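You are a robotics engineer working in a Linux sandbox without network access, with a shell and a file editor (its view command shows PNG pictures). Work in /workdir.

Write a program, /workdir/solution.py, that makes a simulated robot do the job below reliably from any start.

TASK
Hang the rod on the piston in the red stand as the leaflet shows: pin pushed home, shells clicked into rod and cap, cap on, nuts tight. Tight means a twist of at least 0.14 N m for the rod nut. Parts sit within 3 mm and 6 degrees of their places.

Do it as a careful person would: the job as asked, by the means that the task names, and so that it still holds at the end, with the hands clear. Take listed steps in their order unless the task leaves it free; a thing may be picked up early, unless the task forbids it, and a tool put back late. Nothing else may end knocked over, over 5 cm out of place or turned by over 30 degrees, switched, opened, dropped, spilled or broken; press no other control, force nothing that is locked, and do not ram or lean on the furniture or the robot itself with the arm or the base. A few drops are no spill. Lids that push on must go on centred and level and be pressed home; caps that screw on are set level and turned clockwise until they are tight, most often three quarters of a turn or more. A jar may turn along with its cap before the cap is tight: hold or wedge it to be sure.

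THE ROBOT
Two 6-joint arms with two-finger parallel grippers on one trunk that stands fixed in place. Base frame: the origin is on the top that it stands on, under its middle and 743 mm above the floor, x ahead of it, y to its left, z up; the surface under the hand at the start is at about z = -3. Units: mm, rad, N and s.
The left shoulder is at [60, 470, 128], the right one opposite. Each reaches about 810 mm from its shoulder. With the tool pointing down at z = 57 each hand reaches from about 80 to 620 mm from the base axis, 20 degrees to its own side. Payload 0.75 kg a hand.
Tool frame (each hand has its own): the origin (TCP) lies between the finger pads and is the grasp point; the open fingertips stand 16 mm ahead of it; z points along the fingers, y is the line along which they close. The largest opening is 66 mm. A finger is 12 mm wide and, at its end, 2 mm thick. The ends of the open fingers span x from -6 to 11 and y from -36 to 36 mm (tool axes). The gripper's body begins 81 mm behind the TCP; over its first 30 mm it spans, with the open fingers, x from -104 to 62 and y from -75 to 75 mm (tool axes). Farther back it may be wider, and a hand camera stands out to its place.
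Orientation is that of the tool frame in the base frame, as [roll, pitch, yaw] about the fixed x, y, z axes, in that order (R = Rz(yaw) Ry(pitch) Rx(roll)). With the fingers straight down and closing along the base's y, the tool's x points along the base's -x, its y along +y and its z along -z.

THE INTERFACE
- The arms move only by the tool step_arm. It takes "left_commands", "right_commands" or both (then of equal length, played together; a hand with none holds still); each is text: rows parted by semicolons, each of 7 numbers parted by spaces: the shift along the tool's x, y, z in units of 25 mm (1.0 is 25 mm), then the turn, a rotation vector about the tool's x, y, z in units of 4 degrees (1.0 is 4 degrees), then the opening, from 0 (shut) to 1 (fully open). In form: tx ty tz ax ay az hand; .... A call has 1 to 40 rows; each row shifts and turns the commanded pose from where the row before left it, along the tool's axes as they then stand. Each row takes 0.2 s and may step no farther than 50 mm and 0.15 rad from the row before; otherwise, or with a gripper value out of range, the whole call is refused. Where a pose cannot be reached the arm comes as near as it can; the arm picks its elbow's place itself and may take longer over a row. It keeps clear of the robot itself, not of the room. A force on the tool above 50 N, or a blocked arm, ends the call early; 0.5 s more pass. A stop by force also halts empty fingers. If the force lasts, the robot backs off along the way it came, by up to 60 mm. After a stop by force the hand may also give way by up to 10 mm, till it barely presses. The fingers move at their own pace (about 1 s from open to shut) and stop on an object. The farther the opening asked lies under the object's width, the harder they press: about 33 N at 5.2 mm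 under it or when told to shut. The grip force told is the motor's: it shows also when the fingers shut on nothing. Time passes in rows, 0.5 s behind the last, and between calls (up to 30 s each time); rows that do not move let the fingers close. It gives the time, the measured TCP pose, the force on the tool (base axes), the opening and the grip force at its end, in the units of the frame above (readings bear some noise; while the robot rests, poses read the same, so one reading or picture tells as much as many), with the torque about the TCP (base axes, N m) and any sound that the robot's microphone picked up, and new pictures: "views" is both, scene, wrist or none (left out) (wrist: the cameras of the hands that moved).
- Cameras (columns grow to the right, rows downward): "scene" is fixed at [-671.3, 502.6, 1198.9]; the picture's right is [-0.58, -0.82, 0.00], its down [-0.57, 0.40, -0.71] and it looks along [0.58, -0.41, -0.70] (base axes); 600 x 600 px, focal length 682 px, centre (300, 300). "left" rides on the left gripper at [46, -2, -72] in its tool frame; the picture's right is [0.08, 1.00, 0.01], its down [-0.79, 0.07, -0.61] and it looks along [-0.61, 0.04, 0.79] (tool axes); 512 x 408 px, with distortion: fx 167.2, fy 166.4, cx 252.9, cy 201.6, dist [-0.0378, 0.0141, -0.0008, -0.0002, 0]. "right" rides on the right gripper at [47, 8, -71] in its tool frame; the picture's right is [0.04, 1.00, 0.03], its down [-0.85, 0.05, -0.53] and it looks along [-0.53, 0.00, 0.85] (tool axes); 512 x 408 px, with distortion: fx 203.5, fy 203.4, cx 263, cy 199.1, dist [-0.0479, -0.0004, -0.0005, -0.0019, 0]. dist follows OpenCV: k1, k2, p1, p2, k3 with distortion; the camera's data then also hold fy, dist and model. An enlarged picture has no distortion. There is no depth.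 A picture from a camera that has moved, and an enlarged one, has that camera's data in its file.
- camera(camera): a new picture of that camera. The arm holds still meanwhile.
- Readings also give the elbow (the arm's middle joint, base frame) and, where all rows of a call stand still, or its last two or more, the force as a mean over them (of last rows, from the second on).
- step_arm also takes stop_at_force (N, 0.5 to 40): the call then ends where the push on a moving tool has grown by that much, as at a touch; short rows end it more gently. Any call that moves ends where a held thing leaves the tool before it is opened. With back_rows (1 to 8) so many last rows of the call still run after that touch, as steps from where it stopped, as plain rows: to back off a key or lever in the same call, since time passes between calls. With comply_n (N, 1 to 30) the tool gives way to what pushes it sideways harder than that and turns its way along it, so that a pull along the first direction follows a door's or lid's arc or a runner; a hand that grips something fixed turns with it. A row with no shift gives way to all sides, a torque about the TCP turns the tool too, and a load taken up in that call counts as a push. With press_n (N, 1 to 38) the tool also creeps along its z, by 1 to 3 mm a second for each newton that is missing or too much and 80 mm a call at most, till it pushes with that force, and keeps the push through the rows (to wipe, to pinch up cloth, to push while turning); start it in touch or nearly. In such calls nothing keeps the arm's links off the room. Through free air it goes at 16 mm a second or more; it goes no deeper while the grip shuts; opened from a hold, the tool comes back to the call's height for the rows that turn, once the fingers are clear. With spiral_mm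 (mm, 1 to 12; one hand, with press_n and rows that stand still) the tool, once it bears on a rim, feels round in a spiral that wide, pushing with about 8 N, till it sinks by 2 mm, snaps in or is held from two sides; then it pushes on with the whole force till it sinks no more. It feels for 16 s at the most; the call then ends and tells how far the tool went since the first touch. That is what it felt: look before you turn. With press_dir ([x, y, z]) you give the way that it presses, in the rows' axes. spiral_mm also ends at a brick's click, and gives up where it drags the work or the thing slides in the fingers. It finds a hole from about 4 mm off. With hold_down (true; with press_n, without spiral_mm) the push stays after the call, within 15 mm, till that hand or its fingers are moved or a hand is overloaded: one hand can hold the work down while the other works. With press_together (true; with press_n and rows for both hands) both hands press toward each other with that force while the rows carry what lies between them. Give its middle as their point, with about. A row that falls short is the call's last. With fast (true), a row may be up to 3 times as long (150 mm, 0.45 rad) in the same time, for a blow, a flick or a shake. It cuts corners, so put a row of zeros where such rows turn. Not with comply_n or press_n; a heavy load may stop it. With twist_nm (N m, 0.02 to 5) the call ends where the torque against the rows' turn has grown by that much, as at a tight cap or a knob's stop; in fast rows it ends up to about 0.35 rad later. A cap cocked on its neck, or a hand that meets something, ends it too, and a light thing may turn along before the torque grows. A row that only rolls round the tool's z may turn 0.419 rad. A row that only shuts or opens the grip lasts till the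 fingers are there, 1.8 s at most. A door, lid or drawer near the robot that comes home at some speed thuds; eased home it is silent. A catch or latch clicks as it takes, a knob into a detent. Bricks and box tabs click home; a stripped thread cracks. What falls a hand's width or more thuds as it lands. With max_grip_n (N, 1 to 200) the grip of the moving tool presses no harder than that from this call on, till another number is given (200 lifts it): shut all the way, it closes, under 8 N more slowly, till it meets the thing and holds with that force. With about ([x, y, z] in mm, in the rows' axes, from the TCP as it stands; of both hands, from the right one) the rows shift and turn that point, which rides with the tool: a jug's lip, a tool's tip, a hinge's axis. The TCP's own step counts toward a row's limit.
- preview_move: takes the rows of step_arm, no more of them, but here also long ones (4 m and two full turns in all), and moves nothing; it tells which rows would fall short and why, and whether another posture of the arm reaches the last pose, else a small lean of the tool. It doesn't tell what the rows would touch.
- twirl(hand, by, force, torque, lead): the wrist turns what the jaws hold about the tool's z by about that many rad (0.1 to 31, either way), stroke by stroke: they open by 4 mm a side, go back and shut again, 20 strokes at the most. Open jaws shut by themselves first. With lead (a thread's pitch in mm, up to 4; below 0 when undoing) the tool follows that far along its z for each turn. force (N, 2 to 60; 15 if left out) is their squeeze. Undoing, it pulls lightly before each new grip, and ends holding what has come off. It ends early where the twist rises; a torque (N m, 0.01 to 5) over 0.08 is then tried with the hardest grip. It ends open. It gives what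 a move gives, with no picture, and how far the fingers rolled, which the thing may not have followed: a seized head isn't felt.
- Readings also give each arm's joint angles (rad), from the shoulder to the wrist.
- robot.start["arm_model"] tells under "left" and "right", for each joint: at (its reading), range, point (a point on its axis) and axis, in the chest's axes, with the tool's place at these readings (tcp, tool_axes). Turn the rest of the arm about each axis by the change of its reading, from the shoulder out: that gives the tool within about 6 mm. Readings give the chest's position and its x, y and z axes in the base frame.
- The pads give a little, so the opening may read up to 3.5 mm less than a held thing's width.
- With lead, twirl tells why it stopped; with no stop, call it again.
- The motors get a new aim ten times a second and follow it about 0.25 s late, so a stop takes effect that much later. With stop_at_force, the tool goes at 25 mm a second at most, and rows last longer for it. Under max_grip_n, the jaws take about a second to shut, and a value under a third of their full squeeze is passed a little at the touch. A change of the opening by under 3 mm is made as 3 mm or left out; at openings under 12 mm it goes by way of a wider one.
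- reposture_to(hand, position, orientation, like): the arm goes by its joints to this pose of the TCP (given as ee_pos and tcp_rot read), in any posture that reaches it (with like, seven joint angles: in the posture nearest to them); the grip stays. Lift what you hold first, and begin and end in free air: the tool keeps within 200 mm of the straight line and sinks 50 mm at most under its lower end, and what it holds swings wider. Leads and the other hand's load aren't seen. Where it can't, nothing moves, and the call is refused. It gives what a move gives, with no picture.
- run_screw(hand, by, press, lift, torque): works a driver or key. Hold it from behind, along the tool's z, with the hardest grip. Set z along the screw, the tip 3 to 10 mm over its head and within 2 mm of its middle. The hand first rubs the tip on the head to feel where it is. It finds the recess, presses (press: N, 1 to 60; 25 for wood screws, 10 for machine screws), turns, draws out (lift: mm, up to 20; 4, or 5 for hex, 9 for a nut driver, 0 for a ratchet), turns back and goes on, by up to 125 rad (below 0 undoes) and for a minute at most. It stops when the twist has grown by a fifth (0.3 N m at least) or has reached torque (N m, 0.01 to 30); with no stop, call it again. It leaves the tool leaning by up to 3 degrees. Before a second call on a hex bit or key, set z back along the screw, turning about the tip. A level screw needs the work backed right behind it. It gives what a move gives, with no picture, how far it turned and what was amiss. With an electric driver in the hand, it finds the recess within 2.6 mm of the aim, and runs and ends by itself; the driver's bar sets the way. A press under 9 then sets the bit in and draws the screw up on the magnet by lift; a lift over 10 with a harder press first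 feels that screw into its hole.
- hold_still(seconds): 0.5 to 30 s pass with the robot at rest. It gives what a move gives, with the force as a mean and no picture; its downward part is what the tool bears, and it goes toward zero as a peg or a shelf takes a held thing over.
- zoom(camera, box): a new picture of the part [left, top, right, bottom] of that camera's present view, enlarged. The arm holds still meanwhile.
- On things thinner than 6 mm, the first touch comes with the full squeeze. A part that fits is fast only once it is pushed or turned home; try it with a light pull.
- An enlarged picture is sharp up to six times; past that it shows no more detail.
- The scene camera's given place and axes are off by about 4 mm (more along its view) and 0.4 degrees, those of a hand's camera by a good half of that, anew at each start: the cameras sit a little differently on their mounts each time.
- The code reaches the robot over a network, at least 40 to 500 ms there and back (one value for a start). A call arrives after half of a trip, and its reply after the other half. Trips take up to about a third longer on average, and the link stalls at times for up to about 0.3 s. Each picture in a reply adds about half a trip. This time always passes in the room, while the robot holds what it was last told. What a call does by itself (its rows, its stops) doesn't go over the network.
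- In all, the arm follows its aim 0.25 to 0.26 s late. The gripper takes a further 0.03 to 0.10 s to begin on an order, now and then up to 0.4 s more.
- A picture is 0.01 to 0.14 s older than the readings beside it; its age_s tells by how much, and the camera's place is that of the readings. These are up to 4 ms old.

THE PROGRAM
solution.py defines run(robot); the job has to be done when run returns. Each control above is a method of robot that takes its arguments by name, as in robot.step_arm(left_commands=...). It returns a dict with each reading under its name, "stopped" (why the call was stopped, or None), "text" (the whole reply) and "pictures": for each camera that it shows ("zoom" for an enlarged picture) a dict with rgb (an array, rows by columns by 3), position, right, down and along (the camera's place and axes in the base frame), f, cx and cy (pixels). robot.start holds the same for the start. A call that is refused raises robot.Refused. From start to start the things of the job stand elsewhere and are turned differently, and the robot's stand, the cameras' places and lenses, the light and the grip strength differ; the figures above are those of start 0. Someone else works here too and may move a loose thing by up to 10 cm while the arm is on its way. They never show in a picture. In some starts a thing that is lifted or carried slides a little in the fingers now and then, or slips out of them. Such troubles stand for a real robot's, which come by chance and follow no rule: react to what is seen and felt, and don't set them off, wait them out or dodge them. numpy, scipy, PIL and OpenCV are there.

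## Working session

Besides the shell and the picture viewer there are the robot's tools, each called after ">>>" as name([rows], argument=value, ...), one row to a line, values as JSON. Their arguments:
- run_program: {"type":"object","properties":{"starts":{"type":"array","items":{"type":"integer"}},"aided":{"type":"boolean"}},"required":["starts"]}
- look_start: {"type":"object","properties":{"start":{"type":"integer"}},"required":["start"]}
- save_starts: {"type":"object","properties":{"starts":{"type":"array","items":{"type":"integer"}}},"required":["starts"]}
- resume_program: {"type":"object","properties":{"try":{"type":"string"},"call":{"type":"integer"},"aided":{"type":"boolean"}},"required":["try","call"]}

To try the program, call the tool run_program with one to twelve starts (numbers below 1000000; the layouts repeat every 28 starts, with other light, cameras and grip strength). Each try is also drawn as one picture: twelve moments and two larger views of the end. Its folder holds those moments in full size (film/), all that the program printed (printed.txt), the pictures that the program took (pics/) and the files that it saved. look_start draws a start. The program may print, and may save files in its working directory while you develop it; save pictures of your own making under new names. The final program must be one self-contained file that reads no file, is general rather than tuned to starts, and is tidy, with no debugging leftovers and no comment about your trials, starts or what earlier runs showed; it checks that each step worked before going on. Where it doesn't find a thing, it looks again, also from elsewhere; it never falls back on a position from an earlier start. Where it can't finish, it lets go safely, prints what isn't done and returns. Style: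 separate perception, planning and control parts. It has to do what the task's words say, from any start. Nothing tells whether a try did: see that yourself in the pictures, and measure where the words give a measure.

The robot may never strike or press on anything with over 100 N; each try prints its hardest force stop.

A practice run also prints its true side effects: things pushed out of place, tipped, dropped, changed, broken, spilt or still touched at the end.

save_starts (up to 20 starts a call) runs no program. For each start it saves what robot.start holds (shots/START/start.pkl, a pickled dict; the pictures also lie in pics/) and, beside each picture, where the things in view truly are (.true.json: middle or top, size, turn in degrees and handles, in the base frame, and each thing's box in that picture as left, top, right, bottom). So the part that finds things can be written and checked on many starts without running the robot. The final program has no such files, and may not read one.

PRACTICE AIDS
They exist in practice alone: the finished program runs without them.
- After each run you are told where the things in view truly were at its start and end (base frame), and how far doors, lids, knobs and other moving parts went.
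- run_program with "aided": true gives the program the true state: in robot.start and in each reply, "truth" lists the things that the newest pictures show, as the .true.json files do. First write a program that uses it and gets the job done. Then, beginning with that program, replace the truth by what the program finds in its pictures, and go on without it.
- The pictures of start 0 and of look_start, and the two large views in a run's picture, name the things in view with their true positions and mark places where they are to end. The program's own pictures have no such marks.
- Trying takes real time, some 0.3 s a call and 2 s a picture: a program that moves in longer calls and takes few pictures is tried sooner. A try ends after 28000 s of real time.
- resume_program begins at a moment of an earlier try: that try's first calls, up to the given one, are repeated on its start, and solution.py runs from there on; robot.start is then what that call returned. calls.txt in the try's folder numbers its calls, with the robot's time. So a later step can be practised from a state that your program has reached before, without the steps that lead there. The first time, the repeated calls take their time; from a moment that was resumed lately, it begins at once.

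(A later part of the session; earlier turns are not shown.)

```bash
cd /workdir; cat src/34_handling.py src/31_hand.py
```

```text
class Handler:
    """Picks parts up, passes them from hand to hand and lets them go."""

    def __init__(self, cell):
        self.cell, self.planner, self.scout = cell, Planner(cell), Scout(cell)

    def sight(self, arm, part, spread):
        """Measures a part's pose as this hand sees it."""
        return measure(part, self.cell.pictures(part.corners(), arm), part.T, spread, 0.6).seen_by(0)

    def close_on(self, arm, part, T, grasp):
        """Shuts the fingers on a part at pose T. Returns the pose into which they have pushed it."""
        tool = T @ grasp.T
        arm.slide(backed(tool, 4), 4)
        arm.settle(backed(tool, 3), tolerance=0.7)
        if part.name == 'nut':
            arm.settle(tool, tolerance=0.4)
        else:
            arm.push(tool, tool[:3, 2], 2.)
        arm.set_fingers(0)
        part.lost = not arm.feels(grasp) and arm.width < grasp.width
        require(arm.feels(grasp), f'the fingers did not close well on the {part.name}')
        off = untwist(shift(-TIP) @ inv(arm.pose()) @ tool @ shift(TIP)) * [1, 0, 1, 0, 1, 0]
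        arm.grasp = grasp
        return arm.pose() @ shift(TIP) @ twist(off) @ shift(-TIP) @ inv(grasp.T)

    def approach(self, part, move):
        """Brings the open fingers close to a part, looking at it on the way."""
        arm = move.arm
        self.cell.travel(arm, move.q)
        arm.set_fingers(move.grasp.width + 2 * move.grasp.spare)
        self.cell.take_bearings(arm)
        part.found(self.sight(arm, part, lying_spread(part.T, 3, 6 / part.extent)))
        arm.slide(backed(part.T @ move.grasp.T, 32))
        part.found(self.sight(arm, part, lying_spread(part.T, 1, 2 / part.extent)))

    def pick(self, part, move):
        arm = move.arm
        self.approach(part, move)
        part.origins.append(part.T)
        arm.carry(part, self.close_on(arm, part, part.T, move.grasp))
        arm.slide(raised(arm.pose(), Planner.STANDOFF - 10), 6)

    def convey(self, move):
        """Carries a part to where a move begins, as long as the fingers feel it as they should."""
        arm = move.arm
        if arm.feels(move.grasp):
            self.cell.travel(arm, move.q)
        require(arm.feels(move.grasp), f'the {arm.held.name} has shifted in the fingers')

    def hand_over(self, part, give, receive):
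        giver, taker = give.arm, receive.arm
        self.convey(give)
        taker.set_fingers(receive.grasp.width + 2 * receive.grasp.spare)
        self.cell.travel(taker, receive.q)
        for arm in (giver, taker):
            self.cell.take_bearings(arm)
        T = self.sight(taker, part, np.repeat([3, 0.06], 3))
        giver.carry(part, T)
        taker.slide(backed(T @ receive.grasp.T, 25))
        T = self.sight(taker, part, np.repeat([1, 0.02], 3))
        taker.carry(part, self.close_on(taker, part, T, receive.grasp))
        self.let_go(giver, Planner.STANDOFF)

    def reach_for(self, poses, way, width, touching):
        """Takes a hand to where it can press in one of some (cost, tool pose). Returns the arm and its way's ends."""
        plan = self.planner.poke(poses, way, width, touching)
        require(plan, f'no hand can get at the {touching[0].name}')
        _, arm, _, path, q = plan[0]
        arm.set_fingers(width)
        self.cell.travel(arm, q)
        self.cell.take_bearings(arm)
        return (arm, *path)

    def let_go(self, arm, distance=35):
        """Opens the fingers a little and draws them back."""
        self.cell.things()
        arm.carry(None)
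        arm.relax()
        if arm.opening == 0:
            arm.set_fingers(arm.width + 2 * (arm.grasp.spare if arm.grasp else SPARE))
        arm.slide(backed(arm.pose(), distance), 6)

    def acquire(self, part, plan):
        """Carries out a plan up to where its last move begins. Returns that move."""
        if not self.cell.holder(part):
            self.pick(part, plan[0])
        if len(plan) > 2:
            self.hand_over(part, *plan[1:3])
        self.convey(plan[-1])
        self.cell.take_bearings(plan[-1].arm)
        return plan[-1]

    def relocate(self, part, plan):
        """Lays a part down somewhere else."""
        move = self.acquire(part, plan)
        arm, T = move.arm, move.path[-1]
        arm.hover(raised(T, 10), part.shape.middle, EZ)
        arm.feed(raised(T, -2), part.shape.middle, -EZ, 2)
        self.let_go(arm, Planner.STANDOFF)

    def draw_out(self, nut, move):
        """Hooks the shut fingers into a nut and draws it over the bench."""
        arm, (start, end) = move.arm, move.path
        hook, way = inv(nut.T) @ start, end @ inv(start)
        arm.set_fingers(0)
        self.cell.travel(arm, move.q)
        self.cell.take_bearings(arm)
        nut.found(self.sight(arm, nut, lying_spread(nut.T, 2, 0.2)))
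        arm.slide(raised(nut.T @ hook, 6), 4)
        arm.settle(raised(nut.T @ hook, 5), tolerance=0.7)
        arm.push(raised(nut.T @ hook, -3), -EZ, 2)
        nut.found(way @ nut.T)
        arm.bear(arm.line(way @ arm.pose(), 2.5), 3, TIP)
        arm.relax()
        arm.slide(raised(arm.pose(), 35))
        nut.found(self.sight(arm, nut, lying_spread(nut.T, 3, 0.3)))

    def arrange(self, part, cost_onward):
        """Lays a part down anew for as long as that makes it easier to go on."""
        for _ in range(4):
            cost = cost_onward()
            if cost < Planner.FAIR:
                return
            cost_anew, plan = self.planner.detour(part, cost_onward)
            if cost_anew + 2 >= cost:
                return
            self.relocate(part, plan)

    def fetch(self, part, goal):
        """Brings a part to where its way in begins. Returns the move that puts it in."""
        if part.name == 'nut' and not self.cell.holder(part) and part.T[2, 2] > 0.95:
            for move in self.planner.drag(part):
                self.draw_out(part, move)
        plan = self.planner.delivery(part, goal)
        if total(plan) > Planner.FAIR:
            self.arrange(part, lambda: total(self.planner.delivery(part, goal)))
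            plan = self.planner.delivery(part, goal)
        part.lost = not plan and not self.cell.holder(part)
        require(plan, f'no hand can bring the {part.name} to its place')
        return self.acquire(part, plan)

    def put_away(self, arm):
        """Lays down what a hand holds: on its usual side if the grasp is still good, or else just as it hangs."""
        part = arm.held
        plan = self.planner.detour(part, lambda: 0)[1] if arm.feels(arm.grasp) else []
        if plan:
            return self.relocate(part, plan)
        sunk = max(part.corners()[:, 2].max() - apply(arm.pose(), TIP)[2], 0)
        arm.carry(part, raised(part.T, -sunk))
        with contextlib.suppress(Failed):
            for _ in range(3):
                arm.slide(raised(arm.pose(), sunk / 3 + 5), 5)
        plan = self.planner.landing(arm)
        require(plan, f'there is no place to lay the {part.name} down')
        self.cell.travel(arm, plan[0].q)
        arm.push(plan[0].path[0], -EZ, 10)
        self.let_go(arm, Planner.STANDOFF)
        part.lost = True

    def get_clear(self, arm):
        """After trouble: notes whether a hand still holds its part, and draws it back from what it was at."""
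        arm.relax()
        if arm.held:
            self.cell.things()
            arm.held.lost = arm.width < 0.3 * min(arm.grasp.width, 10)
            if arm.held.lost:
                arm.carry(None)
        while arm.held and arm.trail:
            arm.slide(arm.trail.pop(), 5)
        if not arm.held and self.cell.space(arm).clearance(arm.q) < 10:
            self.let_go(arm)
class Arm(Servo):
    """An arm that moves its tool to true poses, and what it holds."""

    def __init__(self, link, hand):
        super().__init__(link, hand)
        self.lens = View(link.readings['pictures'][hand])
        self.cal = Calibration(self.kin, inv(self.kin.fk(self.q)) @ self.lens.told)
        self.home = np.array([0, -0.35, 1.45, 0, 1.85, 0])
        self.goal = self.home  # where it was last sent
        self.held, self.grasp, self.hold = None, None, None  # hold: the held part's pose in the tool's frame
        self.trail = []  # the poses through which the held part can be drawn back

    def footing(self):
        return shift([*self.kin.shoulder[:2], 0])

    def pose(self):
        return self.cal.tool(self.q)

    def camera(self):
        return self.pose() @ self.cal.seat()

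    def line(self, T, step):
        """Joint readings along the straight way to a pose, in steps of so many mm."""
        start, bend = self.pose(), np.sign(self.q[4] + self.cal.error(self.q)[4])
        length, angle = gap(start, T)
        count = int(max(length, angle * 150) / step) + 1
        path = [self.cal.reading(between(start, T, (i + 1) / count), bend, 0.01) for i in range(count)]
        if any(q is None for q in path) or np.abs(np.diff([self.q, *path], axis=0)).max() > 0.6:
            raise Failed(f'the {self.hand} arm cannot move straight there')
        return path

    def slide(self, T, step=8):
        self.follow(self.line(T, step))

    def settle(self, T, point=TIP, loose=EZ, tolerance=0.35, tries=9):
        """Nudges the arm until a point of the tool is where pose T has it; the loose direction matters less."""
        last = np.inf
        for attempt in range(tries):
            now = self.pose()
            error, angle = apply(T, point) - apply(now, point), gap(now, T)[1]
            held_up, last = norm(error) > max(0.85 * last, 3), norm(error)
            if held_up or max(norm(error - 0.6 * loose * (error @ loose)) / tolerance, angle / 0.01) < 1 + attempt / 8:
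                return
            move = np.zeros(6) if angle < 0.008 else self.line(T, 1000)[-1] - self.q
            move[3:] *= abs(move[3:]) > 0.003
            J = self.kin.jacobian(self.q + self.cal.error(self.q), point)[:3]
            move[:3] = np.linalg.solve(J[:, :3], error - J[:, 3:] @ move[3:])
            move[:3] *= abs(move[:3]) * norm(J[:, :3].T) > tolerance / 2
            self.follow([self.q + move], rest=0)

    def push(self, T, direction, force, point=TIP, guided=False, done=lambda: False):
        """Feeds the tool along a direction toward pose T, as long as this force brings it on.

        It steers for its line, unless it is guided by what it pushes. Returns how many mm are
        still missing. The arm is left pressing.
        """
        def error():
            return apply(T, point) - apply(self.pose(), point)

        stalls, steer = 0, np.zeros(3)
        for _ in range(70):
            missing = error() @ direction
            if missing < 0.4 or stalls == 2 or done():
                break
            advance = min(missing, 2. if self.effort else 3.)
            aim = shift((advance - missing) * direction) @ T
            if guided and self.effort:
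                aim = between(aim, shift(advance * direction) @ self.pose(), 0.4)
            else:
                steer = np.clip(0.9 * steer + 0.35 * (error() - missing * direction), -2, 2)
            lead = self.give(self.q, direction, point)
            spring = self.kin.jacobian(self.q, point)[:3] @ lead
            softness, swerve = spring @ direction, norm(np.cross(spring, direction)) + 0.01
            commands = self.commands(self.line(shift(steer) @ aim, 2.1))
            self.send([command + self.effort * lead for command in commands], rest=int(self.effort > 0))
            gained = missing - error() @ direction
            if gained > advance + 1.5:
                self.effort = max(self.effort - (gained - advance) / softness / 2, 0)
            elif gained < 0.4 * advance:
                stalls += self.effort >= force and gained < 0.3
                more = min(0.4 * self.effort + 1.5, max(missing, 5) / softness, 2.5 / swerve)
                self.effort = min(self.effort + more, force)
        return error() @ direction

    def shove(self, T, direction, force, point=TIP):
        """Pushes toward pose T for a moment, harder than the arm may do for long. Returns how many mm are missing."""
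        def missing():
            return (apply(T, point) - apply(self.pose(), point)) @ direction

        self.relax()
        self.settle(shift(-(missing() + (0 if self.held else 2)) * direction) @ T, point, direction, 0.8, 3)
        command = self.commands(self.line(shift(min(8 - missing(), 0) * direction) @ T, 1000))[-1]
        with contextlib.suppress(Failed):
            self.send([command + self.give(self.q, force * (direction - 0.05 * EZ), point)], rest=4)
        self.relax()
        return missing()

    def relax(self):
        """Stops pressing."""
        self.effort = 0.
        self.send(np.linspace(self.command, self.q - self.sag(self.q), 4)[1:])

    def set_fingers(self, width):
        opening = float(np.clip(width / MAX_WIDTH, 0, 1))
        if opening != self.opening:
            self.opening = opening
            self.send([], rest=3)

    def carry(self, part, T=None):
        """Notes that the fingers hold a part that has pose T, or nothing."""
        self.held, self.hold = part, part and inv(self.pose()) @ T
        self.load = (part.weight, apply(self.hold, part.balance)) if part else (0., np.zeros(3))

    def feels(self, grasp):
        """Whether the shut fingers stand as far apart as a grasp needs."""
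        return max(grasp.width - 3.5, 0.3 * grasp.width) < self.width < grasp.width + 0.6

    def hover(self, T, nose, direction):
        """Moves the held part to pose T, most exactly at its nose and across a direction."""
        self.trail = self.trail or [self.pose()]
        if gap(self.pose() @ self.hold, T)[0] > 2:
            self.slide(T @ inv(self.hold), 5)
        self.settle(T @ inv(self.hold), apply(self.hold, nose), direction)

    def feed(self, T, nose, direction, force, guided=False):
        """Pushes the held part toward pose T. Returns how many mm are missing."""
        self.trail.append(self.pose())
        return self.push(T @ inv(self.hold), direction, force, apply(self.hold, nose), guided)
```

```bash
cd /workdir; grep -h "grip cap" runs/*/out.txt | awk '{print $NF}' | sort -n | awk '{printf "%s ", $1}'; echo; grep -l "REFOUND cap" runs/*/out.txt; for f in $(grep -l "REFOUND cap" runs/*/out.txt); do echo == $f; grep -E "REFOUND cap|grip cap|held thing" $f | cut -c1-150; done
```

```text
-0.49 -0.46 -0.45 -0.45 -0.44 -0.41 -0.41 -0.40 -0.40 -0.38 -0.37 -0.37 -0.37 -0.35 -0.35 -0.34 -0.34 -0.32 -0.32 -0.32 -0.32 -0.31 -0.31 -0.30 -0.30 -0.29 -0.28 -0.28 -0.28 -0.28 -0.28 -0.27 -0.27 -0.27 -0.26 -0.26 -0.26 -0.26 -0.26 -0.26 -0.26 -0.25 -0.25 -0.25 -0.25 -0.25 -0.25 -0.25 -0.24 -0.24 -0.24 -0.24 -0.24 -0.24 -0.24 -0.24 -0.23 -0.23 -0.23 -0.23 -0.22 -0.22 -0.22 -0.22 -0.22 -0.21 -0.20 -0.19 -0.19 -0.19 -0.17 -0.17 -0.16 -0.13 -0.13 -0.13 -0.12 -0.12 -0.12 -0.06 -0.06 -0.05 -0.05 -0.05 -0.02 -0.02 -0.01 -0.01 -0.00 0.01 0.02 0.02 0.02 0.03 0.03 0.03 0.05 0.05 0.05 0.05 0.06 0.07 0.07 0.08 0.09 0.10 0.11 0.11 0.11 0.12 0.12 0.13 0.14 0.14 0.14 0.14 0.14 0.15 0.15 0.15 0.15 0.15 0.15 0.15 0.15 0.16 0.16 0.16 0.16 0.16 0.16 0.16 0.16 0.16 0.16 0.16 0.16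 0.16 0.16 0.16 0.17 0.17 0.17 0.17 0.18 0.18 0.18 0.18 0.18 0.19 0.19 0.19 0.20 0.20 0.20 0.21 0.21 0.21 0.22 0.22 0.23 0.23 0.23 0.24 0.25 0.25 0.25 0.25 0.26 0.27 0.28 0.29 0.29 0.29 0.30 0.30 0.30 0.31 0.31 0.31 0.32 0.32 0.33 0.35 0.35 0.35 0.37 0.37 0.43 0.43 0.47 0.47 
runs/034_start67/out.txt
runs/034_start72/out.txt
runs/036_start77/out.txt
runs/037_start68/out.txt
runs/037_start78/out.txt
runs/042_start104/out.txt
runs/057_start224/out.txt
runs/057_start236/out.txt
runs/057_start242/out.txt
runs/057_start243/out.txt
runs/057_start245/out.txt
runs/063_start289/out.txt
== runs/034_start67/out.txt
[411 829s c149] REFOUND cap [ 296.09 -227.3 5.42] [-0. 0. 1.]
[560 1078s c162] grip cap right dw 0.02
[580 1110s c163] grip cap left dw -0.17
== runs/034_start72/out.txt
[458 721s c117] grip cap right dw 0.30
[460 733s c117]   >> step_arm heard: thud | stopped in row 36 (right hand): the held thing left the tool; the commanded pose is now the measured one
[460 733s c117] ERROR Failed('the right arm stopped: stopped in row 36 (right hand): the held thing left the tool; the commanded pose is now the measu
[1404 3227s c573] REFOUND cap [174.29 88.49 17.02] [ 0. 0.04 -1. ]
[1940 4719s c849] REFOUND cap [179.83 92.93 13.75] [-0. -0.01 -1. ]
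== runs/036_start77/out.txt
[339 602s c154] REFOUND cap [ 232.35 -127.03 6.22] [0. 0.01 1. ]
[552 901s c183] grip cap right dw 0.11
[572 932s c185] grip cap left dw -0.28
== runs/037_start68/out.txt
[416 692s c156] grip cap right dw 0.16
[420 705s c156]   >> step_arm heard: thud | stopped in row 24 (right hand): the held thing left the tool; the commanded pose is now the measured one
[420 705s c156] ERROR Failed('the right arm stopped: stopped in row 24 (right hand): the held thing left the tool; the commanded pose is now the measu
[447 746s c165] REFOUND cap [ 246.42 -103.65 7.23] [-1. 0. -0.01]
[462 776s c168] grip cap right dw 0.30
[479 802s c169] grip cap left dw -0.26
== runs/037_start78/out.txt
[331 653s c162] REFOUND cap [ 199.59 -195.13 9.05] [-0. 0.01 1. ]
[478 868s c175] grip cap right dw 0.12
[497 898s c177] grip cap left dw -0.38
== runs/042_start104/out.txt
[1605 3075s c564]   >> step_arm heard: thud | stopped in row 6 (right hand): the held thing left the tool; the commanded pose is now the measured one
[1605 3075s c564] ERROR Failed('the right arm stopped: stopped in row 6 (right hand): the held thing left the tool; the commanded pose is now the meas
[1979 3680s c612] grip cap right dw -0.01
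[1980 3683s c612]   >> step_arm stopped in row 10 (right hand): the held thing left the tool; the commanded pose is now the measured one
[1980 3683s c612] ERROR Failed('the right arm stopped: stopped in row 10 (right hand): the held thing left the tool; the commanded pose is now the mea
[2006 3724s c622] REFOUND cap [131.1 79.98 47.74] [ 0.05 -1. 0. ]
== runs/057_start224/out.txt
[81 202s c117] grip cap right dw 0.15
[157 313s c139] REFOUND cap [ 410.96 -310.63 11.92] [0.01 0. 1. ]
== runs/057_start236/out.txt
[81 222s c116] grip cap right dw 0.20
[169 357s c139] REFOUND cap [ 308.79 -304.68 12.96] [0.01 0. 1. ]
== runs/057_start242/out.txt
[77 206s c110] grip cap right dw 0.16
[158 320s c135] REFOUND cap [ 472.94 -377.19 12.05] [-0. 0. 1.]
== runs/057_start243/out.txt
[82 204s c117] grip cap right dw 0.19
[165 320s c140] REFOUND cap [ 457.2 -276.92 6.54] [-0.01 0. 1. ]
== runs/057_start245/out.txt
[84 214s c111] grip cap right dw 0.12
[153 315s c133] REFOUND cap [ 455.17 -345.11 7.23] [0. 0.01 1. ]
== runs/063_start289/out.txt
[88 1428s c211] REFOUND cap [405.51 140.01 9.65] [-1. 0. -0.]
[101 1485s c213] grip cap left dw 0.43
[102 1487s c213]   >> step_arm stopped in row 6 (left hand): the held thing left the tool; the commanded pose is now the measured one
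[102 1487s c213] ERROR Failed('the left arm stopped: stopped in row 6 (left hand): the held thing left the tool; the commanded pose is now the measure
[128 1530s c242] REFOUND cap [405.21 138.06 9.2 ] [-1. 0. -0.01]
[142 1585s c245] grip cap left dw 0.43
[143 1587s c245]   >> step_arm stopped in row 6 (left hand): the held thing left the tool; the commanded pose is now the measured one
[143 1587s c245] ERROR Failed('the left arm stopped: stopped in row 6 (left hand): the held thing left the tool; the commanded pose is now the measure
```

```bash
cd /workdir; cat dev/e17.py; cat dev/e18.py; cat dev/build.sh; cat src/24_planner.py
```

```text
def run(robot):
    robot=begin(robot);hooks()
    j=Job(robot);c=S['cell']=j.cell;kit=j.kit;h=j.hands
    j.attempt(c.calibrate);j.attempt(j.take_stock);c.bench.views=[]
    rng=np.random.default_rng(int(abs(robot.start['left_ee_pos'][0])*10))
    def take(part):
        j.scout.make_sure(part);m=j.planner.best_take(part,lifting_grasps(part)+fitting_grasps(part));require(m,'no take');h.pick(part,m[0]);return m[0].arm
    def drop(part,on,r0,r1):
        a=take(part);s=c.space(a,alone=True)
        for i in range(900):
            T=turn(2,rng.uniform(-3,3))@turn(0,rng.normal(0,.4))@turn(1,rng.normal(0,.4))@a.pose();d=rot(2,rng.uniform(0,7))[:,0];p=on.middle()+d*rng.uniform(r0,r1)
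            T=shift(p-apply(T@a.hold,part.shape.middle))@T
            if abs((T@a.hold)[:3,2]@unit(d-0.5*EZ))<0.93: continue
            for z in range(0,60,5):
                q=s.rate([raised(T,z)])[1]
                if q is not None and s.clearance(q)>8 and s.strain(q)<5:
                    c.travel(a,q);c.things();a.carry(None);part.lost=True;a.set_fingers(MAX_WIDTH);a.send([],rest=5);log('LET FALL');return
    for part in (kit.shells[0],kit.cap,kit.nuts[0],kit.pin)[int(rng.integers(2))::2]:
        try: a=take(part);a.grasp=a.grasp._replace(width=a.grasp.width+10);log('FAKE',part.name)
        except Failed: err()
        j.recover(False);log('DOWN',part.name,[bool(a.held) for a in c.arms])
        try: j.scout.make_sure(part)
        except Failed: err()
    try:
        if rng.random()<0.35:
            g=[x._replace(cost=0) for x in pinches(kit.rod,(0,30.35,137),-EZ,EX,7.6)]
            m=h.acquire(kit.rod,j.planner.delivery(kit.rod,from_above(kit.bore(),95,[kit.piston,kit.stand]),g));a=m.arm;log('STUD',a.width)
            a.grasp=a.grasp._replace(width=21);c.things();a.carry(kit.rod,raised(kit.rod.T,43))
        else: drop(kit.rod,kit.stand,80,105)
    except Exception: err()
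    j.recover(False)
    try: j.attempt(j.hang_rod);log('DONE rod')
    except Failed: j.recover(True);log('GAVE UP')
    j.withdraw();log('END')
from dbg import *
def hooks():
    lib.print=lambda *a:None
    wrap_(Job,'align',lambda j,r,n,a,b,*x,**k:log('align',a.held.name,'in',b.name,tw(inv(b.T)@a.pose()@a.hold),'w',a.width))
    wrap_(Job,'inspect',lambda j,r,n,p,b,*x,**k:log('inspect',p.name,'in',b.name,tw(p.seat)))
    wrap_(Handler,'close_on',lambda h,r,n,a,p,T,g:log('grip',p.name,a.hand,'dw',float(a.width-g.width)))
    wrap_(Handler,'relocate',lambda h,r,n,p,plan:log('RELOCATED',p.name,p.middle()))
    wrap_(Scout,'make_sure',lambda h,r,n,p,*a:n and log('REFOUND',p.name,p.middle(),p.T[2,:3]))
    wrap_(NutRunner,'look',lambda s,r,n,a,p:log('nutlook h',float(s.height(p)),'yaw',float(np.arctan2(p.seat[1,0],p.seat[0,0])/DEG%60),'rod',s.kit.rod.offset(s.kit.bore())[3:]*57.3))
    Q=[]
    wrap_(NutRunner,'turn',lambda s,r,n,a,p,*x,**k:Q.append('%d/%.1f'%(100*r,a.width) if len(p)==1 else '%d'%(100*r)))
    wrap_(NutRunner,'stroke',lambda s,r,n,*a:(log('stroke peak',float(r[0]),'angle',float(r[1]),*Q),Q.clear()))
    f=Job.recover
    def recover(j,*a,**k): sys.exc_info()[0] and err();rel();return f(j,*a,**k)
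    Job.recover=recover
    for cls,name in ((Search,'candidates'),(Scout,'size_up'),(Cell,'calibrate')):
        def quiet(*a,_f=getattr(cls,name),**k):
            S['quiet']+=1
            try: return _f(*a,**k)
            finally: S['quiet']-=1
        setattr(cls,name,quiet)
def run(robot):
    robot=begin(robot);hooks()
    for n in('scene','left','right'): robot.start.setdefault('pictures',{})[n]=robot.camera(camera=n)['pictures'][n]
    s0=pickle.load(open('/workdir/shots/9/start.pkl','rb'));robot.start={**s0,**robot.start}
    f=Scout.track
    def track(s,t,v):
        S['quiet']+=1;T=t.T;f(s,t,v);S['quiet']-=1;log('TRACK',t.name,tw(inv(T)@t.T))
    Scout.track=track
    j=Job(robot);S['cell']=j.cell;k=j.kit
    j.attempt(j.cell.calibrate);j.attempt(j.take_stock);j.cell.bench.views=[];log('STOCK',[(p.name,p.middle().round()) for p in j.cell.things()])
    k.rod.found(k.bore(),k.piston);k.pin.found(k.bore(),k.piston);k.shells[0].found(k.rod.T@k.big_end(),k.rod)
    k.cap.found(shift([280,70,150]));k.shells[1].found(k.cap.T,k.cap);k.cap.lost=True
    k.leaflet.found(pickle.load(open('/workdir/runs/060_start261/ck_1.pkl','rb'))[0].kit.leaflet.T);save(j,'1')
    j.TRIES=3
    try: j.attempt(j.put_cap);log('DONE')
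    except Exception: err()
    j.withdraw();log('END')
#!/bin/bash
# usage: build.sh [experiment.py]  -> dev/lib.py (all of src) and solution.py (lib + optional experiment)
cd /workdir; python3 - "$@" <<'P'
import glob,sys
t='\n\n\n'.join(open(f).read().strip('\n') for f in sorted(glob.glob('src/*.py')))+'\n'
open('dev/lib.py','w').write(t)
if len(sys.argv)>1: t='import sys;sys.path.insert(0,"/workdir/dev")\nfrom lib import *\n'+''.join(open(f).read() for f in sys.argv[1:])
open('solution.py','w').write(t)
P
Goal = namedtuple('Goal', 'path bases')  # the poses that a part passes on its way in, and what it may touch
Move = namedtuple('Move', 'cost arm grasp path q')  # path: the part's poses; q: the joints where the move begins


def cheapest(moves, count=1):
    return sorted((move for move in moves if move.q is not None), key=lambda move: move.cost)[:count]


def total(moves):
    return sum(move.cost for move in moves) if moves else np.inf


def from_above(T, height, bases=()):
    return Goal([raised(T, height), raised(T, height / 2), T], list(bases))


class Planner:
    """Chooses hands and grasps. A plan is a list of moves; it is empty when there is no way."""

    STANDOFF = 60  # mm from which a hand comes straight at a part
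    LIFT = 18  # mm by which the fingers leave a nut between two strokes
    FAIR = 14  # the cost of a plan that needs no alternative

    def __init__(self, cell):
        self.cell = cell
        self.random = np.random.default_rng(2)

    @staticmethod
    def lowest(tool, grasp):
        """The height of the fingers' lowest point."""
        return placed(tool, finger_balls(grasp.width))[:, 2].min()

    def takes(self, arm, part, grasps):
        """The ways to pick a part up, best first. A part that is in a hand already stays as it is."""
        if self.cell.holder(part):
            return [Move(0., arm, grasp, [], arm.q) for grasp in grasps
                    if arm.held is part and np.allclose(grasp.T, arm.grasp.T)]
        space, moves = self.cell.space(arm, [part], alone=True), []
        floor = apply(part.T, part.shape.edges[:, 0])[:, 2].min()
        for grasp in grasps:
            T = part.T @ grasp.T
            if T[2, 2] < -0.5 and self.lowest(T, grasp) > floor - 1:
                poses = [backed(T, self.STANDOFF), backed(T, 15), T, raised(T, self.STANDOFF)]
                cost, q = space.gripping(grasp.width + 2 * grasp.spare, weight=part.weight).rate(poses)
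                moves.append(Move(cost + grasp.cost + 3 * abs(T[2, 1]), arm, grasp, [part.T], q))
        return cheapest(moves, None)

    def puts(self, arm, part, grasps, goal):
        """For each grasp the best way to bring a part to its goal, best first."""
        space, moves = self.cell.space(arm, goal.bases, alone=True, without=part), []
        for grasp in grasps:
            loaded = space.gripping(grasp.width + grasp.spare, apply(inv(grasp.T), part.outline), part.weight)
            options = []
            for path in (np.array(goal.path) @ twin for twin in part.twins):
                tools = list(path @ grasp.T)
                if tools[-1][2, 2] < 0 and self.lowest(tools[-1], grasp) > self.cell.bench.z - 1:
                    cost, q = loaded.rate(tools + [backed(tools[-1], 25)])
                    options.append(Move(cost + grasp.cost, arm, grasp, path, q))
            moves += [best._replace(grasp=grasp._replace(T=twin @ grasp.T), path=best.path @ inv(twin))
                      for best in cheapest(options) for twin in part.twins]
        return cheapest(moves, None)

    def put_cost(self, part, goal):
        """How hard it is for the better hand to fit a part, however it came by it."""
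        return min(total(self.puts(arm, part, fitting_grasps(part), goal)[:1]) for arm in self.cell.arms)

    def poke(self, poses, way, width, touching):
        """The best way for either hand to press with its fingertips in one of some (cost, tool pose)."""
        moves = []
        for arm in self.cell.arms:
            space = self.cell.space(arm, touching, alone=True).gripping(width)
            for extra, T in poses:
                path = [shift(way) @ T, T]
                cost, q = space.rate([backed(path[0], 15), *path])
                moves.append(Move(cost + extra + 0.002 * gap(arm.pose(), T)[0], arm, None, path, q))
        return cheapest(moves)

    def stroke(self, arms, nut, touching):
        """The grip from which one of some hands can turn a nut farthest."""
        moves = []
        for arm, grasp in itertools.product(arms, fitting_grasps(nut)):
            space = self.cell.space(arm, touching, alone=True).gripping(grasp.width)
            path = [nut.T @ turn(2, -angle * DEG) for angle in range(0, 720, 15)]
            costs, joints = zip(*[space.rate([backed(T @ grasp.T, self.LIFT), T @ grasp.T]) for T in path[:24]] * 2)
            for first in (i for i in range(0, 24, 4) if joints[i] is not None):
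                end = first + 1
                while end <= first + 20 and costs[end] < self.FAIR and norm(joints[end] - joints[end - 1]) < 0.8:
                    end += 1
                cost = np.mean(costs[first:end]) + costs[first] + 60 / (end - first - 0.9)
                moves.append(Move(cost + grasp.cost, arm, grasp, path[first:end], joints[first]))
        return cheapest(moves)

    def swivel(self, piston, angle):
        """The grip from which a hand can turn the piston farthest toward an angle; a half turn may go either way."""
        moves, width = [], 6 * piston.size + 2 * SPARE
        ways = [way for way in (angle, angle - np.sign(angle) * 2 * np.pi) if abs(way) < 3.4]
        for arm in self.cell.arms:
            space = self.cell.space(arm, [piston], alone=True).gripping(width)
            for grasp, way in itertools.product(all_round(piston, skirt_grasps(piston, width)), ways):
                path = [piston.T @ turn(2, a) for a in np.linspace(0, way, int(abs(way) / 0.1) + 2)]
                tools = [backed(piston.T @ grasp.T, distance) for distance in (self.STANDOFF, 20, 0)]
                for count, T in enumerate(path[1:], 1):
                    cost, q = space.rate(tools + [T @ grasp.T, backed(T @ grasp.T, self.STANDOFF)])
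                    if q is None:
                        break
                    moves.append(Move(cost + 12 / count, arm, grasp, path[:count + 1], q))
        return cheapest(moves)

    def delivery(self, part, goal, grasps=None):
        """The best way to bring a part to its goal, with one hand if that is good enough."""
        grasps = grasps or fitting_grasps(part)
        plan = self.direct(part, grasps, goal)
        if total(plan) < self.FAIR or part.name in ('shell', 'nut'):
            return plan
        return min(plan, self.passed(part, grasps, goal), key=total)

    def direct(self, part, grasps, goal):
        """The best (take, put) for one hand alone."""
        plans = []
        for arm in self.cell.arms:
            puts = self.puts(arm, part, grasps, goal)
            plans += [[take, put] for take in self.takes(arm, part, [put.grasp for put in puts])
                      for put in puts if put.grasp is take.grasp]
        return min(plans, key=total, default=[])

    def passed(self, part, grasps, goal):
        """The best (take, give, receive, put) with a pass from hand to hand."""
        pairs = []
        for giver, taker in itertools.permutations(self.cell.arms):
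            takes = self.takes(giver, part, [giver.grasp] if giver.held else all_round(part, lifting_grasps(part)))[:12]
            puts = self.puts(taker, part, grasps, goal) if takes else []
            for take, put in itertools.product(takes, puts[::len(puts) // 100 * 2 + 1]):
                room = self.room_between(take, put)
                if room > 4:
                    pairs.append((take.cost + put.cost + 6 * np.exp(-room / 5), take, put))
        pairs.sort(key=lambda pair: pair[0])
        meetings = ((take, self.meeting(part, take, put), put) for _, take, put in pairs[:40])
        return min(itertools.islice(([take, *meeting, put] for take, meeting, put in meetings if meeting), 8),
                   key=total, default=[])

    def room_between(self, *moves):
        """Clearance between two hands on one part."""
        return ball_clearance(*[placed(m.grasp.T, np.vstack([hand_balls(m.arm.cal.seat()),
                                                             finger_balls(m.grasp.width + SPARE)])) for m in moves])

    def meeting(self, part, give, receive):
        """Where two hands with their grasps on a part can best meet, low over the bare bench: (give, receive)."""
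        spaces = [self.cell.space(m.arm, alone=True, without=part).gripping(
            m.grasp.width + 2 * SPARE, apply(inv(m.grasp.T), part.outline), part.weight) for m in (give, receive)]
        directions = [m.grasp.T[:3, 2] for m in (give, receive)]
        places = self.random.uniform((120, -200, 110), (450, 200, 330), (300, 3))
        options = []
        for place, room in zip(places, self.cell.room(places, part)):
            wanted = [unit(unit(place - m.arm.kin.shoulder) - 0.8 * EZ + 0.5 * self.random.standard_normal(3))
                      for m in (give, receive)]
            spin = self.random.standard_normal(3)
            T = pose(Rotation.align_vectors([*wanted, spin], [*directions, EX], [1, 1, 0.05])[0].as_matrix(), place)
            T = T @ shift(-part.shape.middle)
            options.append((sum(s.least_strain(T @ m.grasp.T) for s, m in zip(spaces, (give, receive)))
                            + place[2] / 200 + np.interp(room, [0, 60], [1, 0]), T))
        for cost, T in sorted(options, key=lambda option: option[0])[:40]:
            rated = [s.rate([backed(T @ m.grasp.T, d) for d in order])
                     for s, m, order in zip(spaces, (give, receive), ((0, self.STANDOFF), (self.STANDOFF, 0)))]
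            if all(q is not None and s.clearance(q) > 25 for s, (_, q) in zip(spaces, rated)):
                links = [s.body(q)[1] for s, (_, q) in zip(spaces, rated)]
                if ball_clearance(*links) > 60:
                    return [m._replace(cost=cost / 2, path=[T], q=q) for m, (_, q) in zip((give, receive), rated)]
        return []

    def best_take(self, part, grasps):
        return cheapest(sum((self.takes(arm, part, all_round(part, grasps)) for arm in self.cell.arms), []))

    def drag(self, nut):
        """The best way to draw a nut out of a corner; there is none unless that makes it easier to pick up."""
        def take_cost(T):
            with self.cell.supposing(nut, T):
                return total(self.best_take(nut, lifting_grasps(nut)))

        moves, blocks, cost = [], np.array(self.cell.blocks([nut])), take_cost(nut.T)
        for way in (60 * rot(2, angle * DEG)[:, 0] for angle in range(0, 360, 15) if cost > self.FAIR / 2):
            track = np.array([(*(nut.middle() + share * way), 9) for share in (0.25, 0.5, 0.75, 1)])
            if block_distances(blocks, track).min() > 3:
                onward = take_cost(shift(way) @ nut.T)
                moves += self.poke([(onward, shift(way) @ nut.T @ hook) for hook in hooks(nut)], -way, 0, [nut])
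        return cheapest(move for move in moves if move.cost < cost)

    def righting(self, part):
        """The best way to pick a part up so that it can be put on its usual side."""
        return self.best_take(part, [grasp for grasp in lifting_grasps(part) if (part.rests[0] @ grasp.T)[2, 2] < -0.5])

    def spots(self, part):
        """Places all over the bench, and how far it is free round them for a part."""
        places = self.random.uniform((60, -380, 0), (480, 380, 0), (400, 3)) + self.cell.bench.z * EZ
        return places, self.cell.room(places, part)

    def landing(self, arm):
        """The best way for a hand to come straight down on a wide bare spot, from where its part hangs free."""
        part, moves = arm.held, []
        space = self.cell.space(arm, [], alone=True).gripping(MAX_WIDTH)
        for place, room in zip(*self.spots(part)):
            T = frame(-EZ, arm.pose()[:3, 1], place + 3 * EZ) @ shift(-TIP)
            cost, q = space.rate([raised(T, share * (part.extent + 30)) for share in (1, 0.5, 0)])
            moves.append(Move(cost + 20 * max(1 - room / (part.extent + 30), 0), arm, arm.grasp, [T], q))
        return cheapest(moves)

    def detour(self, part, cost_onward):
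        """The best way to put a part down on the bare bench, so that the job can go on from there.

        A part that cannot be put on its usual side at once is put on the next one. Returns (cost, plan).
        """
        places, room = self.spots(part)
        places = places[room > part.extent / 2 + 15][:40]
        places = sorted(places, key=lambda place: abs(place[1]) + 0.3 * norm(place - part.middle()))
        for rest in part.rests[:2]:
            poses = [pose(rot(2, self.random.uniform(-np.pi, np.pi)), place) @ part.lying(rest) for place in places]
            plans = (self.delivery(part, from_above(T, 40), fitting_grasps(part) + lifting_grasps(part)) for T in poses)
            options = []
            for plan in itertools.islice(filter(None, plans), 12):
                with self.cell.supposing(part, plan[-1].path[-1]):
                    onward = cost_onward() if rest is part.rests[0] else self.FAIR + total(self.righting(part))
                options.append((max(total(plan), onward) + 0.1 * min(total(plan), onward), plan))
                if sum(cost < self.FAIR for cost, _ in options) == 3:
                    break
            if options:
                return min(options, key=lambda option: option[0])
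        return np.inf, []
```

```bash
cd /workdir; cp dev/solution_062.py solution.py; cat dev/t31.py; cat dev/dbg.py | head -70; cat dev/e11.py
```

```text
from dbg import *
def job(r,ck):
    o=pickle.load(open(f'/workdir/runs/{r}/ck_{ck}.pkl','rb'))[0];j=Job.__new__(Job);j.cell=o.cell;j.facing=o.facing;j.kit=o.kit;j.hands=Handler(j.cell);j.planner,j.scout,j.runner=j.hands.planner,j.hands.scout,NutRunner(j.hands);return j
def guard(s,q): h,l,f=s.body(q,False);return [round(block_distances(s.guarded,b).min()) for b in(h,l[:-2],f)]
if __name__=='__main__':
    j=job('044_start96',8);c=j.cell;nut=min(j.kit.nuts,key=lambda n:abs(n.T[1,3]))
    for a in c.arms:
        for m in j.planner.takes(a,nut,all_round(nut,fitting_grasps(nut)+lifting_grasps(nut)))[:7]:
            T=nut.T@m.grasp.T;s=c.space(a,[nut],alone=True).gripping(m.grasp.width+2*m.grasp.spare);q=a.cal.reading(T,np.sign(m.q[4]));print(a.hand,'%.1f'%m.cost,T[:3,2],T[:3,1],guard(s,q),'%.0f'%s.clearance(q),(a.kin.fk(q)-T)[:2,3].round())
    for r in ('044_start101','044_start98'):
        j=job(r,3);c=j.cell;pin=j.kit.pin;print(r)
        for a in c.arms:
            for m in j.planner.puts(a,pin,fitting_grasps(pin),j.pin_goal())[::48][:4]:
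                T=m.path[0]@m.grasp.T;s=c.space(a,[pin],alone=True).gripping(m.grasp.width);print(a.hand,'%.1f'%m.cost,T[:3,2],guard(s,m.q),m.q,(a.kin.fk(m.q)-T)[:2,3].round())
"""development hooks: logs, overlays, checkpoints"""
import sys,os,time,pickle,glob,functools,traceback
import lib
from lib import *
np.set_printoptions(precision=2,suppress=True,linewidth=200)
S=dict(n=0,calls=0,t=0,out=None,quiet=0,truth={})
def log(*a): print('[%d %.0fs c%.0f]'%(S['calls'],S['t'],time.process_time()),*[' '.join(str(x).split()) if isinstance(x,np.ndarray) else ('%.2f'%x if isinstance(x,float) else x) for x in a],file=S['out'] or sys.stdout)
def tw(T): return untwist(T)*[1,1,1,57.3,57.3,57.3]
def overlay(f,s=1.):
    ims=[]
    for e in f.searches:
        v=f.views[e.index];im=cv2.resize((255*(v.rgb/255.)**.7).astype(np.uint8),None,fx=s,fy=s,interpolation=cv2.INTER_CUBIC)
        for (u,w),n,o in zip((e.uv+.5)*s-.5,e.normals,getattr(e,'found',e.length*0)/np.maximum(e.length,1e-3)):
            cv2.line(im,(int((u-1.5*n[1])*16),int((w+1.5*n[0])*16)),(int((u+1.5*n[1])*16),int((w-1.5*n[0])*16)),(0,255,0) if o>.4 else (255,0,255),1,cv2.LINE_AA,4)
        ims.append(im)
    ims+=[v.rgb for i,v in enumerate(f.views) if i not in [e.index for e in f.searches]]
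    return np.hstack([cv2.resize(i,(i.shape[1]*410//i.shape[0],410),interpolation=cv2.INTER_AREA) for i in ims[:4]])
class Rec:
    def __init__(s,robot): s.robot=robot;s.start=robot.start;s.Refused=robot.Refused;s.f=open('log.pkl','wb');s.put('start',{},robot.start)
    def __getstate__(s): return {}
    def __setstate__(s,d): pass
    def put(s,n,k,r):
        pickle.dump((n,S['calls'],k,{a:b for a,b in r.items() if a!='pictures'}),s.f);s.f.flush();S['t']=r.get('t',S['t'])
        if r.get('pictures') and r.get('truth'): S['seen']=r['truth'];A=S.setdefault('all',[]);A+=[t for t in r['truth'] if not any(t['name']==o['name'] and norm(np.subtract(t['centre'],o['centre']))<5 for o in A)]
        x=[l for l in r['text'].split('\n') if not l.startswith(('left_','right_','chest','t:','picture','saved','stops so far')) and 'joints allow' not in l and l.strip()]
        if x and n not in('start','zoom','camera'): log('  >>',n,' | '.join(x)[:300])
    def __getattr__(s,n):
        def f(**k):
            S['calls']+=1;r=getattr(s.robot,n)(**k);s.put(n,k,r);return r
        return f
def wrap_(cls,name,after):
    f=getattr(cls,name)
    @functools.wraps(f)
    def g(self,*a,**k):
        c=S['calls'];r=f(self,*a,**k)
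        try: after(self,r,S['calls']-c,*a,**k)
        except Exception as e: log('logerr',name,repr(e))
        return r
    setattr(cls,name,g)
def fit_after(f,r,n,*a,**k):
    if S['quiet']: return
    S['n']+=1;who=sys._getframe(2).f_code.co_name;who=sys._getframe(3).f_code.co_name if who=='measure' else who;c=S.get('cell');nm=[p.name for p in ([c.kit.leaflet,*c.kit.fixed,*c.kit.loose] if c else []) if p.shape is f.shape]
    log('fit%d'%S['n'],who,*nm,'sc',float(f.score),[e.count for e in f.searches],f.x[:6]*[1,1,1,57.3,57.3,57.3],'sl',np.array([norm(f.slides[e.index])*e.pixel for e in f.searches]),*(['k',float(f.size)] if abs(f.size-1)>1e-3 else []))
    if S['out'] and f.views: cv2.imwrite('fit%03d.jpg'%S['n'],overlay(f)[...,::-1])
def install():
    wrap_(Fit,'__init__',fit_after)
    wrap_(Arm,'settle',lambda a,r,n,T,point=TIP,*x,**k:log('settle',a.hand,n,'err',apply(a.pose(),point)-apply(T,point),'deg',gap(a.pose(),T)[1]*57.3))
    wrap_(Arm,'push',lambda a,r,n,T,d,f,point=TIP,*x,**k:log('push',a.hand,n,'missing',float(r),'e',float(a.effort),'err',apply(a.pose(),point)-apply(T,point),'deg',gap(a.pose(),T)[1]*57.3,'F',a.link.readings[a.hand+'_wrist_force']))
    wrap_(Calibration,'learn',lambda c,r,n,m:norm(m(c.x))>7 and log('cal rejected',c.kin.hand,m(c.x)))
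    wrap_(Cell,'travel',lambda c,r,n,a,q,*x:n and log('travel',a.hand,a.q,a.pose()[:3,3].round()))
def begin(robot):
    S['out']=open('out.txt','w',buffering=1);install();return Rec(robot)
def save(obj,name):
    for v in S['cell'].bench.views: v.cache.clear()
    pickle.dump((obj,S['calls'],S['t'],S['n']),open('ck_%s.pkl'%name,'wb'));log('CHECKPOINT',name,'call',S['calls'])
def resume(robot):
    """loads the checkpoint that was saved at this moment of an earlier try"""
    for f in sorted(glob.glob('/workdir/runs/*/ck_*.key'),reverse=True):
        t,p=pickle.load(open(f,'rb'))
        if abs(t-robot.start['t'])<3 and norm(p-np.r_[robot.start['left_ee_pos'],robot.start['right_ee_pos']])<3:
            obj,S['calls'],S['t'],S['n']=pickle.load(open(f[:-3]+'pkl','rb'));c=S['cell']=getattr(obj,'cell',obj)
            log('resumed',f,t-robot.start['t']);c.link.robot=robot;c.link.readings={**c.link.readings,**robot.start};return obj,f.split('ck_')[-1][:-4]
    raise RuntimeError('no checkpoint')
_save=save
def save(obj,name):
    r=S['cell'].link.readings;pickle.dump((r['t'],np.r_[r['left_ee_pos'],r['right_ee_pos']]),open('ck_%s.key'%name,'wb'));_save(obj,name)
def truth(*names):
    for t in S.get('seen',[]):
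        if t['name'].split()[-1] in names: log('   TRUTH',t['name'],t['centre'],t['yaw'],t['tilt'],t['foot_top_z'])
def err():
from dbg import *
def hooks():
    lib.print=lambda *a:None
    wrap_(Job,'align',lambda j,r,n,a,b,*x,**k:log('align',a.held.name,'in',b.name,tw(inv(b.T)@a.pose()@a.hold),'w',a.width))
    wrap_(Job,'inspect',lambda j,r,n,p,b,*x,**k:log('inspect',p.name,'in',b.name,tw(p.seat)))
    wrap_(Handler,'close_on',lambda h,r,n,a,p,T,g:log('grip',p.name,a.hand,'dw',float(a.width-g.width)))
    wrap_(Handler,'relocate',lambda h,r,n,p,plan:log('RELOCATED',p.name,p.middle()))
    wrap_(Scout,'make_sure',lambda h,r,n,p,*a:n and log('REFOUND',p.name,p.middle(),p.T[2,:3]))
    wrap_(NutRunner,'look',lambda s,r,n,a,p:log('nutlook h',float(s.height(p)),'yaw',float(np.arctan2(p.seat[1,0],p.seat[0,0])/DEG%60),'rod',s.kit.rod.offset(s.kit.bore())[3:]*57.3))
    Q=[]
    wrap_(NutRunner,'turn',lambda s,r,n,a,p,*x,**k:Q.append('%d/%.1f'%(100*r,a.width) if len(p)==1 else '%d'%(100*r)))
    wrap_(NutRunner,'stroke',lambda s,r,n,*a:(log('stroke peak',float(r[0]),'angle',float(r[1]),*Q),Q.clear()))
    f=Job.recover
    def recover(j,*a,**k): sys.exc_info()[0] and err();rel();return f(j,*a,**k)
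    Job.recover=recover
    for cls,name in ((Search,'candidates'),(Scout,'size_up'),(Cell,'calibrate')):
        def quiet(*a,_f=getattr(cls,name),**k):
            S['quiet']+=1
            try: return _f(*a,**k)
            finally: S['quiet']-=1
        setattr(cls,name,quiet)
def run(robot):
    robot=begin(robot);hooks();done=0
    if robot.start['t']>0:
        o,name=resume(robot);done=int(name);j=Job.__new__(Job);j.cell=o.cell;j.facing=o.facing;j.kit=o.kit;j.hands=Handler(j.cell);j.planner,j.scout,j.runner=j.hands.planner,j.hands.scout,NutRunner(j.hands)
    else: j=Job(robot);S['cell']=j.cell
    try:
        if robot.start['t']==0: j.attempt(j.cell.calibrate);j.cell.truth=S.get('all');save(j,'0')
        for i,(name,f) in list(enumerate(j.steps()[1:],1))[done:globals().get('LAST')]:
            j.attempt(f);j.cell.bench.views=[];rel();log('DONE',name);save(j,str(i))
    except Failed: j.recover(True);log('GAVE UP')
    except Exception: err();log('CRASH')
    try: j.withdraw();log('END')
    except Exception: err();log('CRASH')
```

```bash
cd /workdir; grep -n "" runs/037_start68/out.txt | sed -n '/REFOUND cap/,/grip cap left/p' | cut -c1-170 | head -30; ls runs/063_start289/pics | tail -30; cat runs/063_start289/printed.txt | head
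```

```text
180:[447 746s c165] REFOUND cap [ 246.42 -103.65 7.23] [-1. 0. -0.01]
181:[448 762s c167] travel right [ 1.03 0.33 1.65 -0.02 1.17 0.88] [ 283. -103. 76.]
182:[452 764s c167] fit73 sight cap sc 0.46 [267, 138] [-0.13 -0.1 -0.05 0.23 0.07 -0.24] sl [0.05 0.12]
183:[455 766s c168] fit74 sight cap sc 0.41 [264, 132] [-0.24 -0.24 -0.09 -0.06 -0.36 -0.01] sl [0.16 0.22]
184:[455 766s c168] fit75 sight cap sc 0.43 [273, 129] [-0.33 -0.19 -0.34 0.12 2.8 -0.48] sl [0.22 0.14]
185:[455 766s c168] fit76 sight cap sc 0.44 [271, 128] [-0.04 0. -0.06 -0.01 0.25 -0.01] sl [0.21 0.15]
186:[455 766s c168] fit77 sight cap sc 0.44 [271, 128] [-0.39 -0.18 -0.4 0.1 3.07 -0.49] sl [0.22 0.16]
187:[455 766s c168] fit78 sight cap sc 0.43 [292, 128] [-0. -0. -0.01 -0. -0.02 0.01] sl [0.2 0.16]
188:[458 771s c168] settle right 2 err [-0.53 -0.03 -0.1 ] deg 0.36
189:[461 774s c168] push right 3 missing -0.22 e 1.50 err [ 0.68 -0.22 -0.22] deg 0.08 F [1.5, 0.9, 2.5]
190:[462 776s c168] grip cap right dw 0.30
191:[464 782s c168] travel right [ 0.4 0.34 1.61 0.63 1.27 -0.09] [ 415. -196. 117.]
192:[466 793s c168] travel left [-1.21 0.6 1.2 0.53 0.44 -2.12] [ 340. -139. 160.]
193:[471 793s c169] fit79 sight cap sc 0.50 [241, 214, 173] [ 0. -0.24 -0.49 0.12 0.07 0. ] sl [0.16 0.6 0.31]
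194:[475 796s c169] fit80 sight cap sc 0.50 [244, 203, 116] [ 0.23 -0.04 -0.13 -0.08 0.21 0.03] sl [0.08 0.49 0.08]
195:[477 800s c169] settle left 1 err [0.08 0.25 0.05] deg 0.36
196:[478 801s c169] push left 1 missing -0.28 e 0.00 err [ 0.51 -0.21 0.2 ] deg 0.14 F [-3.8, 11.5, -1.6]
197:[479 802s c169] grip cap left dw -0.26
903_zoom.json
903_zoom.png
904_zoom.json
904_zoom.png
908_left.json
908_left.png
909_zoom.json
909_zoom.png
910_zoom.json
910_zoom.png
912_zoom.json
912_zoom.png
913_zoom.json
913_zoom.png
928_left.json
928_left.png
929_zoom.json
929_zoom.png
930_zoom.json
930_zoom.png
932_left.json
932_left.png
933_zoom.json
933_zoom.png
935_left.json
935_left.png
936_zoom.json
936_zoom.png
939_left.json
939_left.png
```

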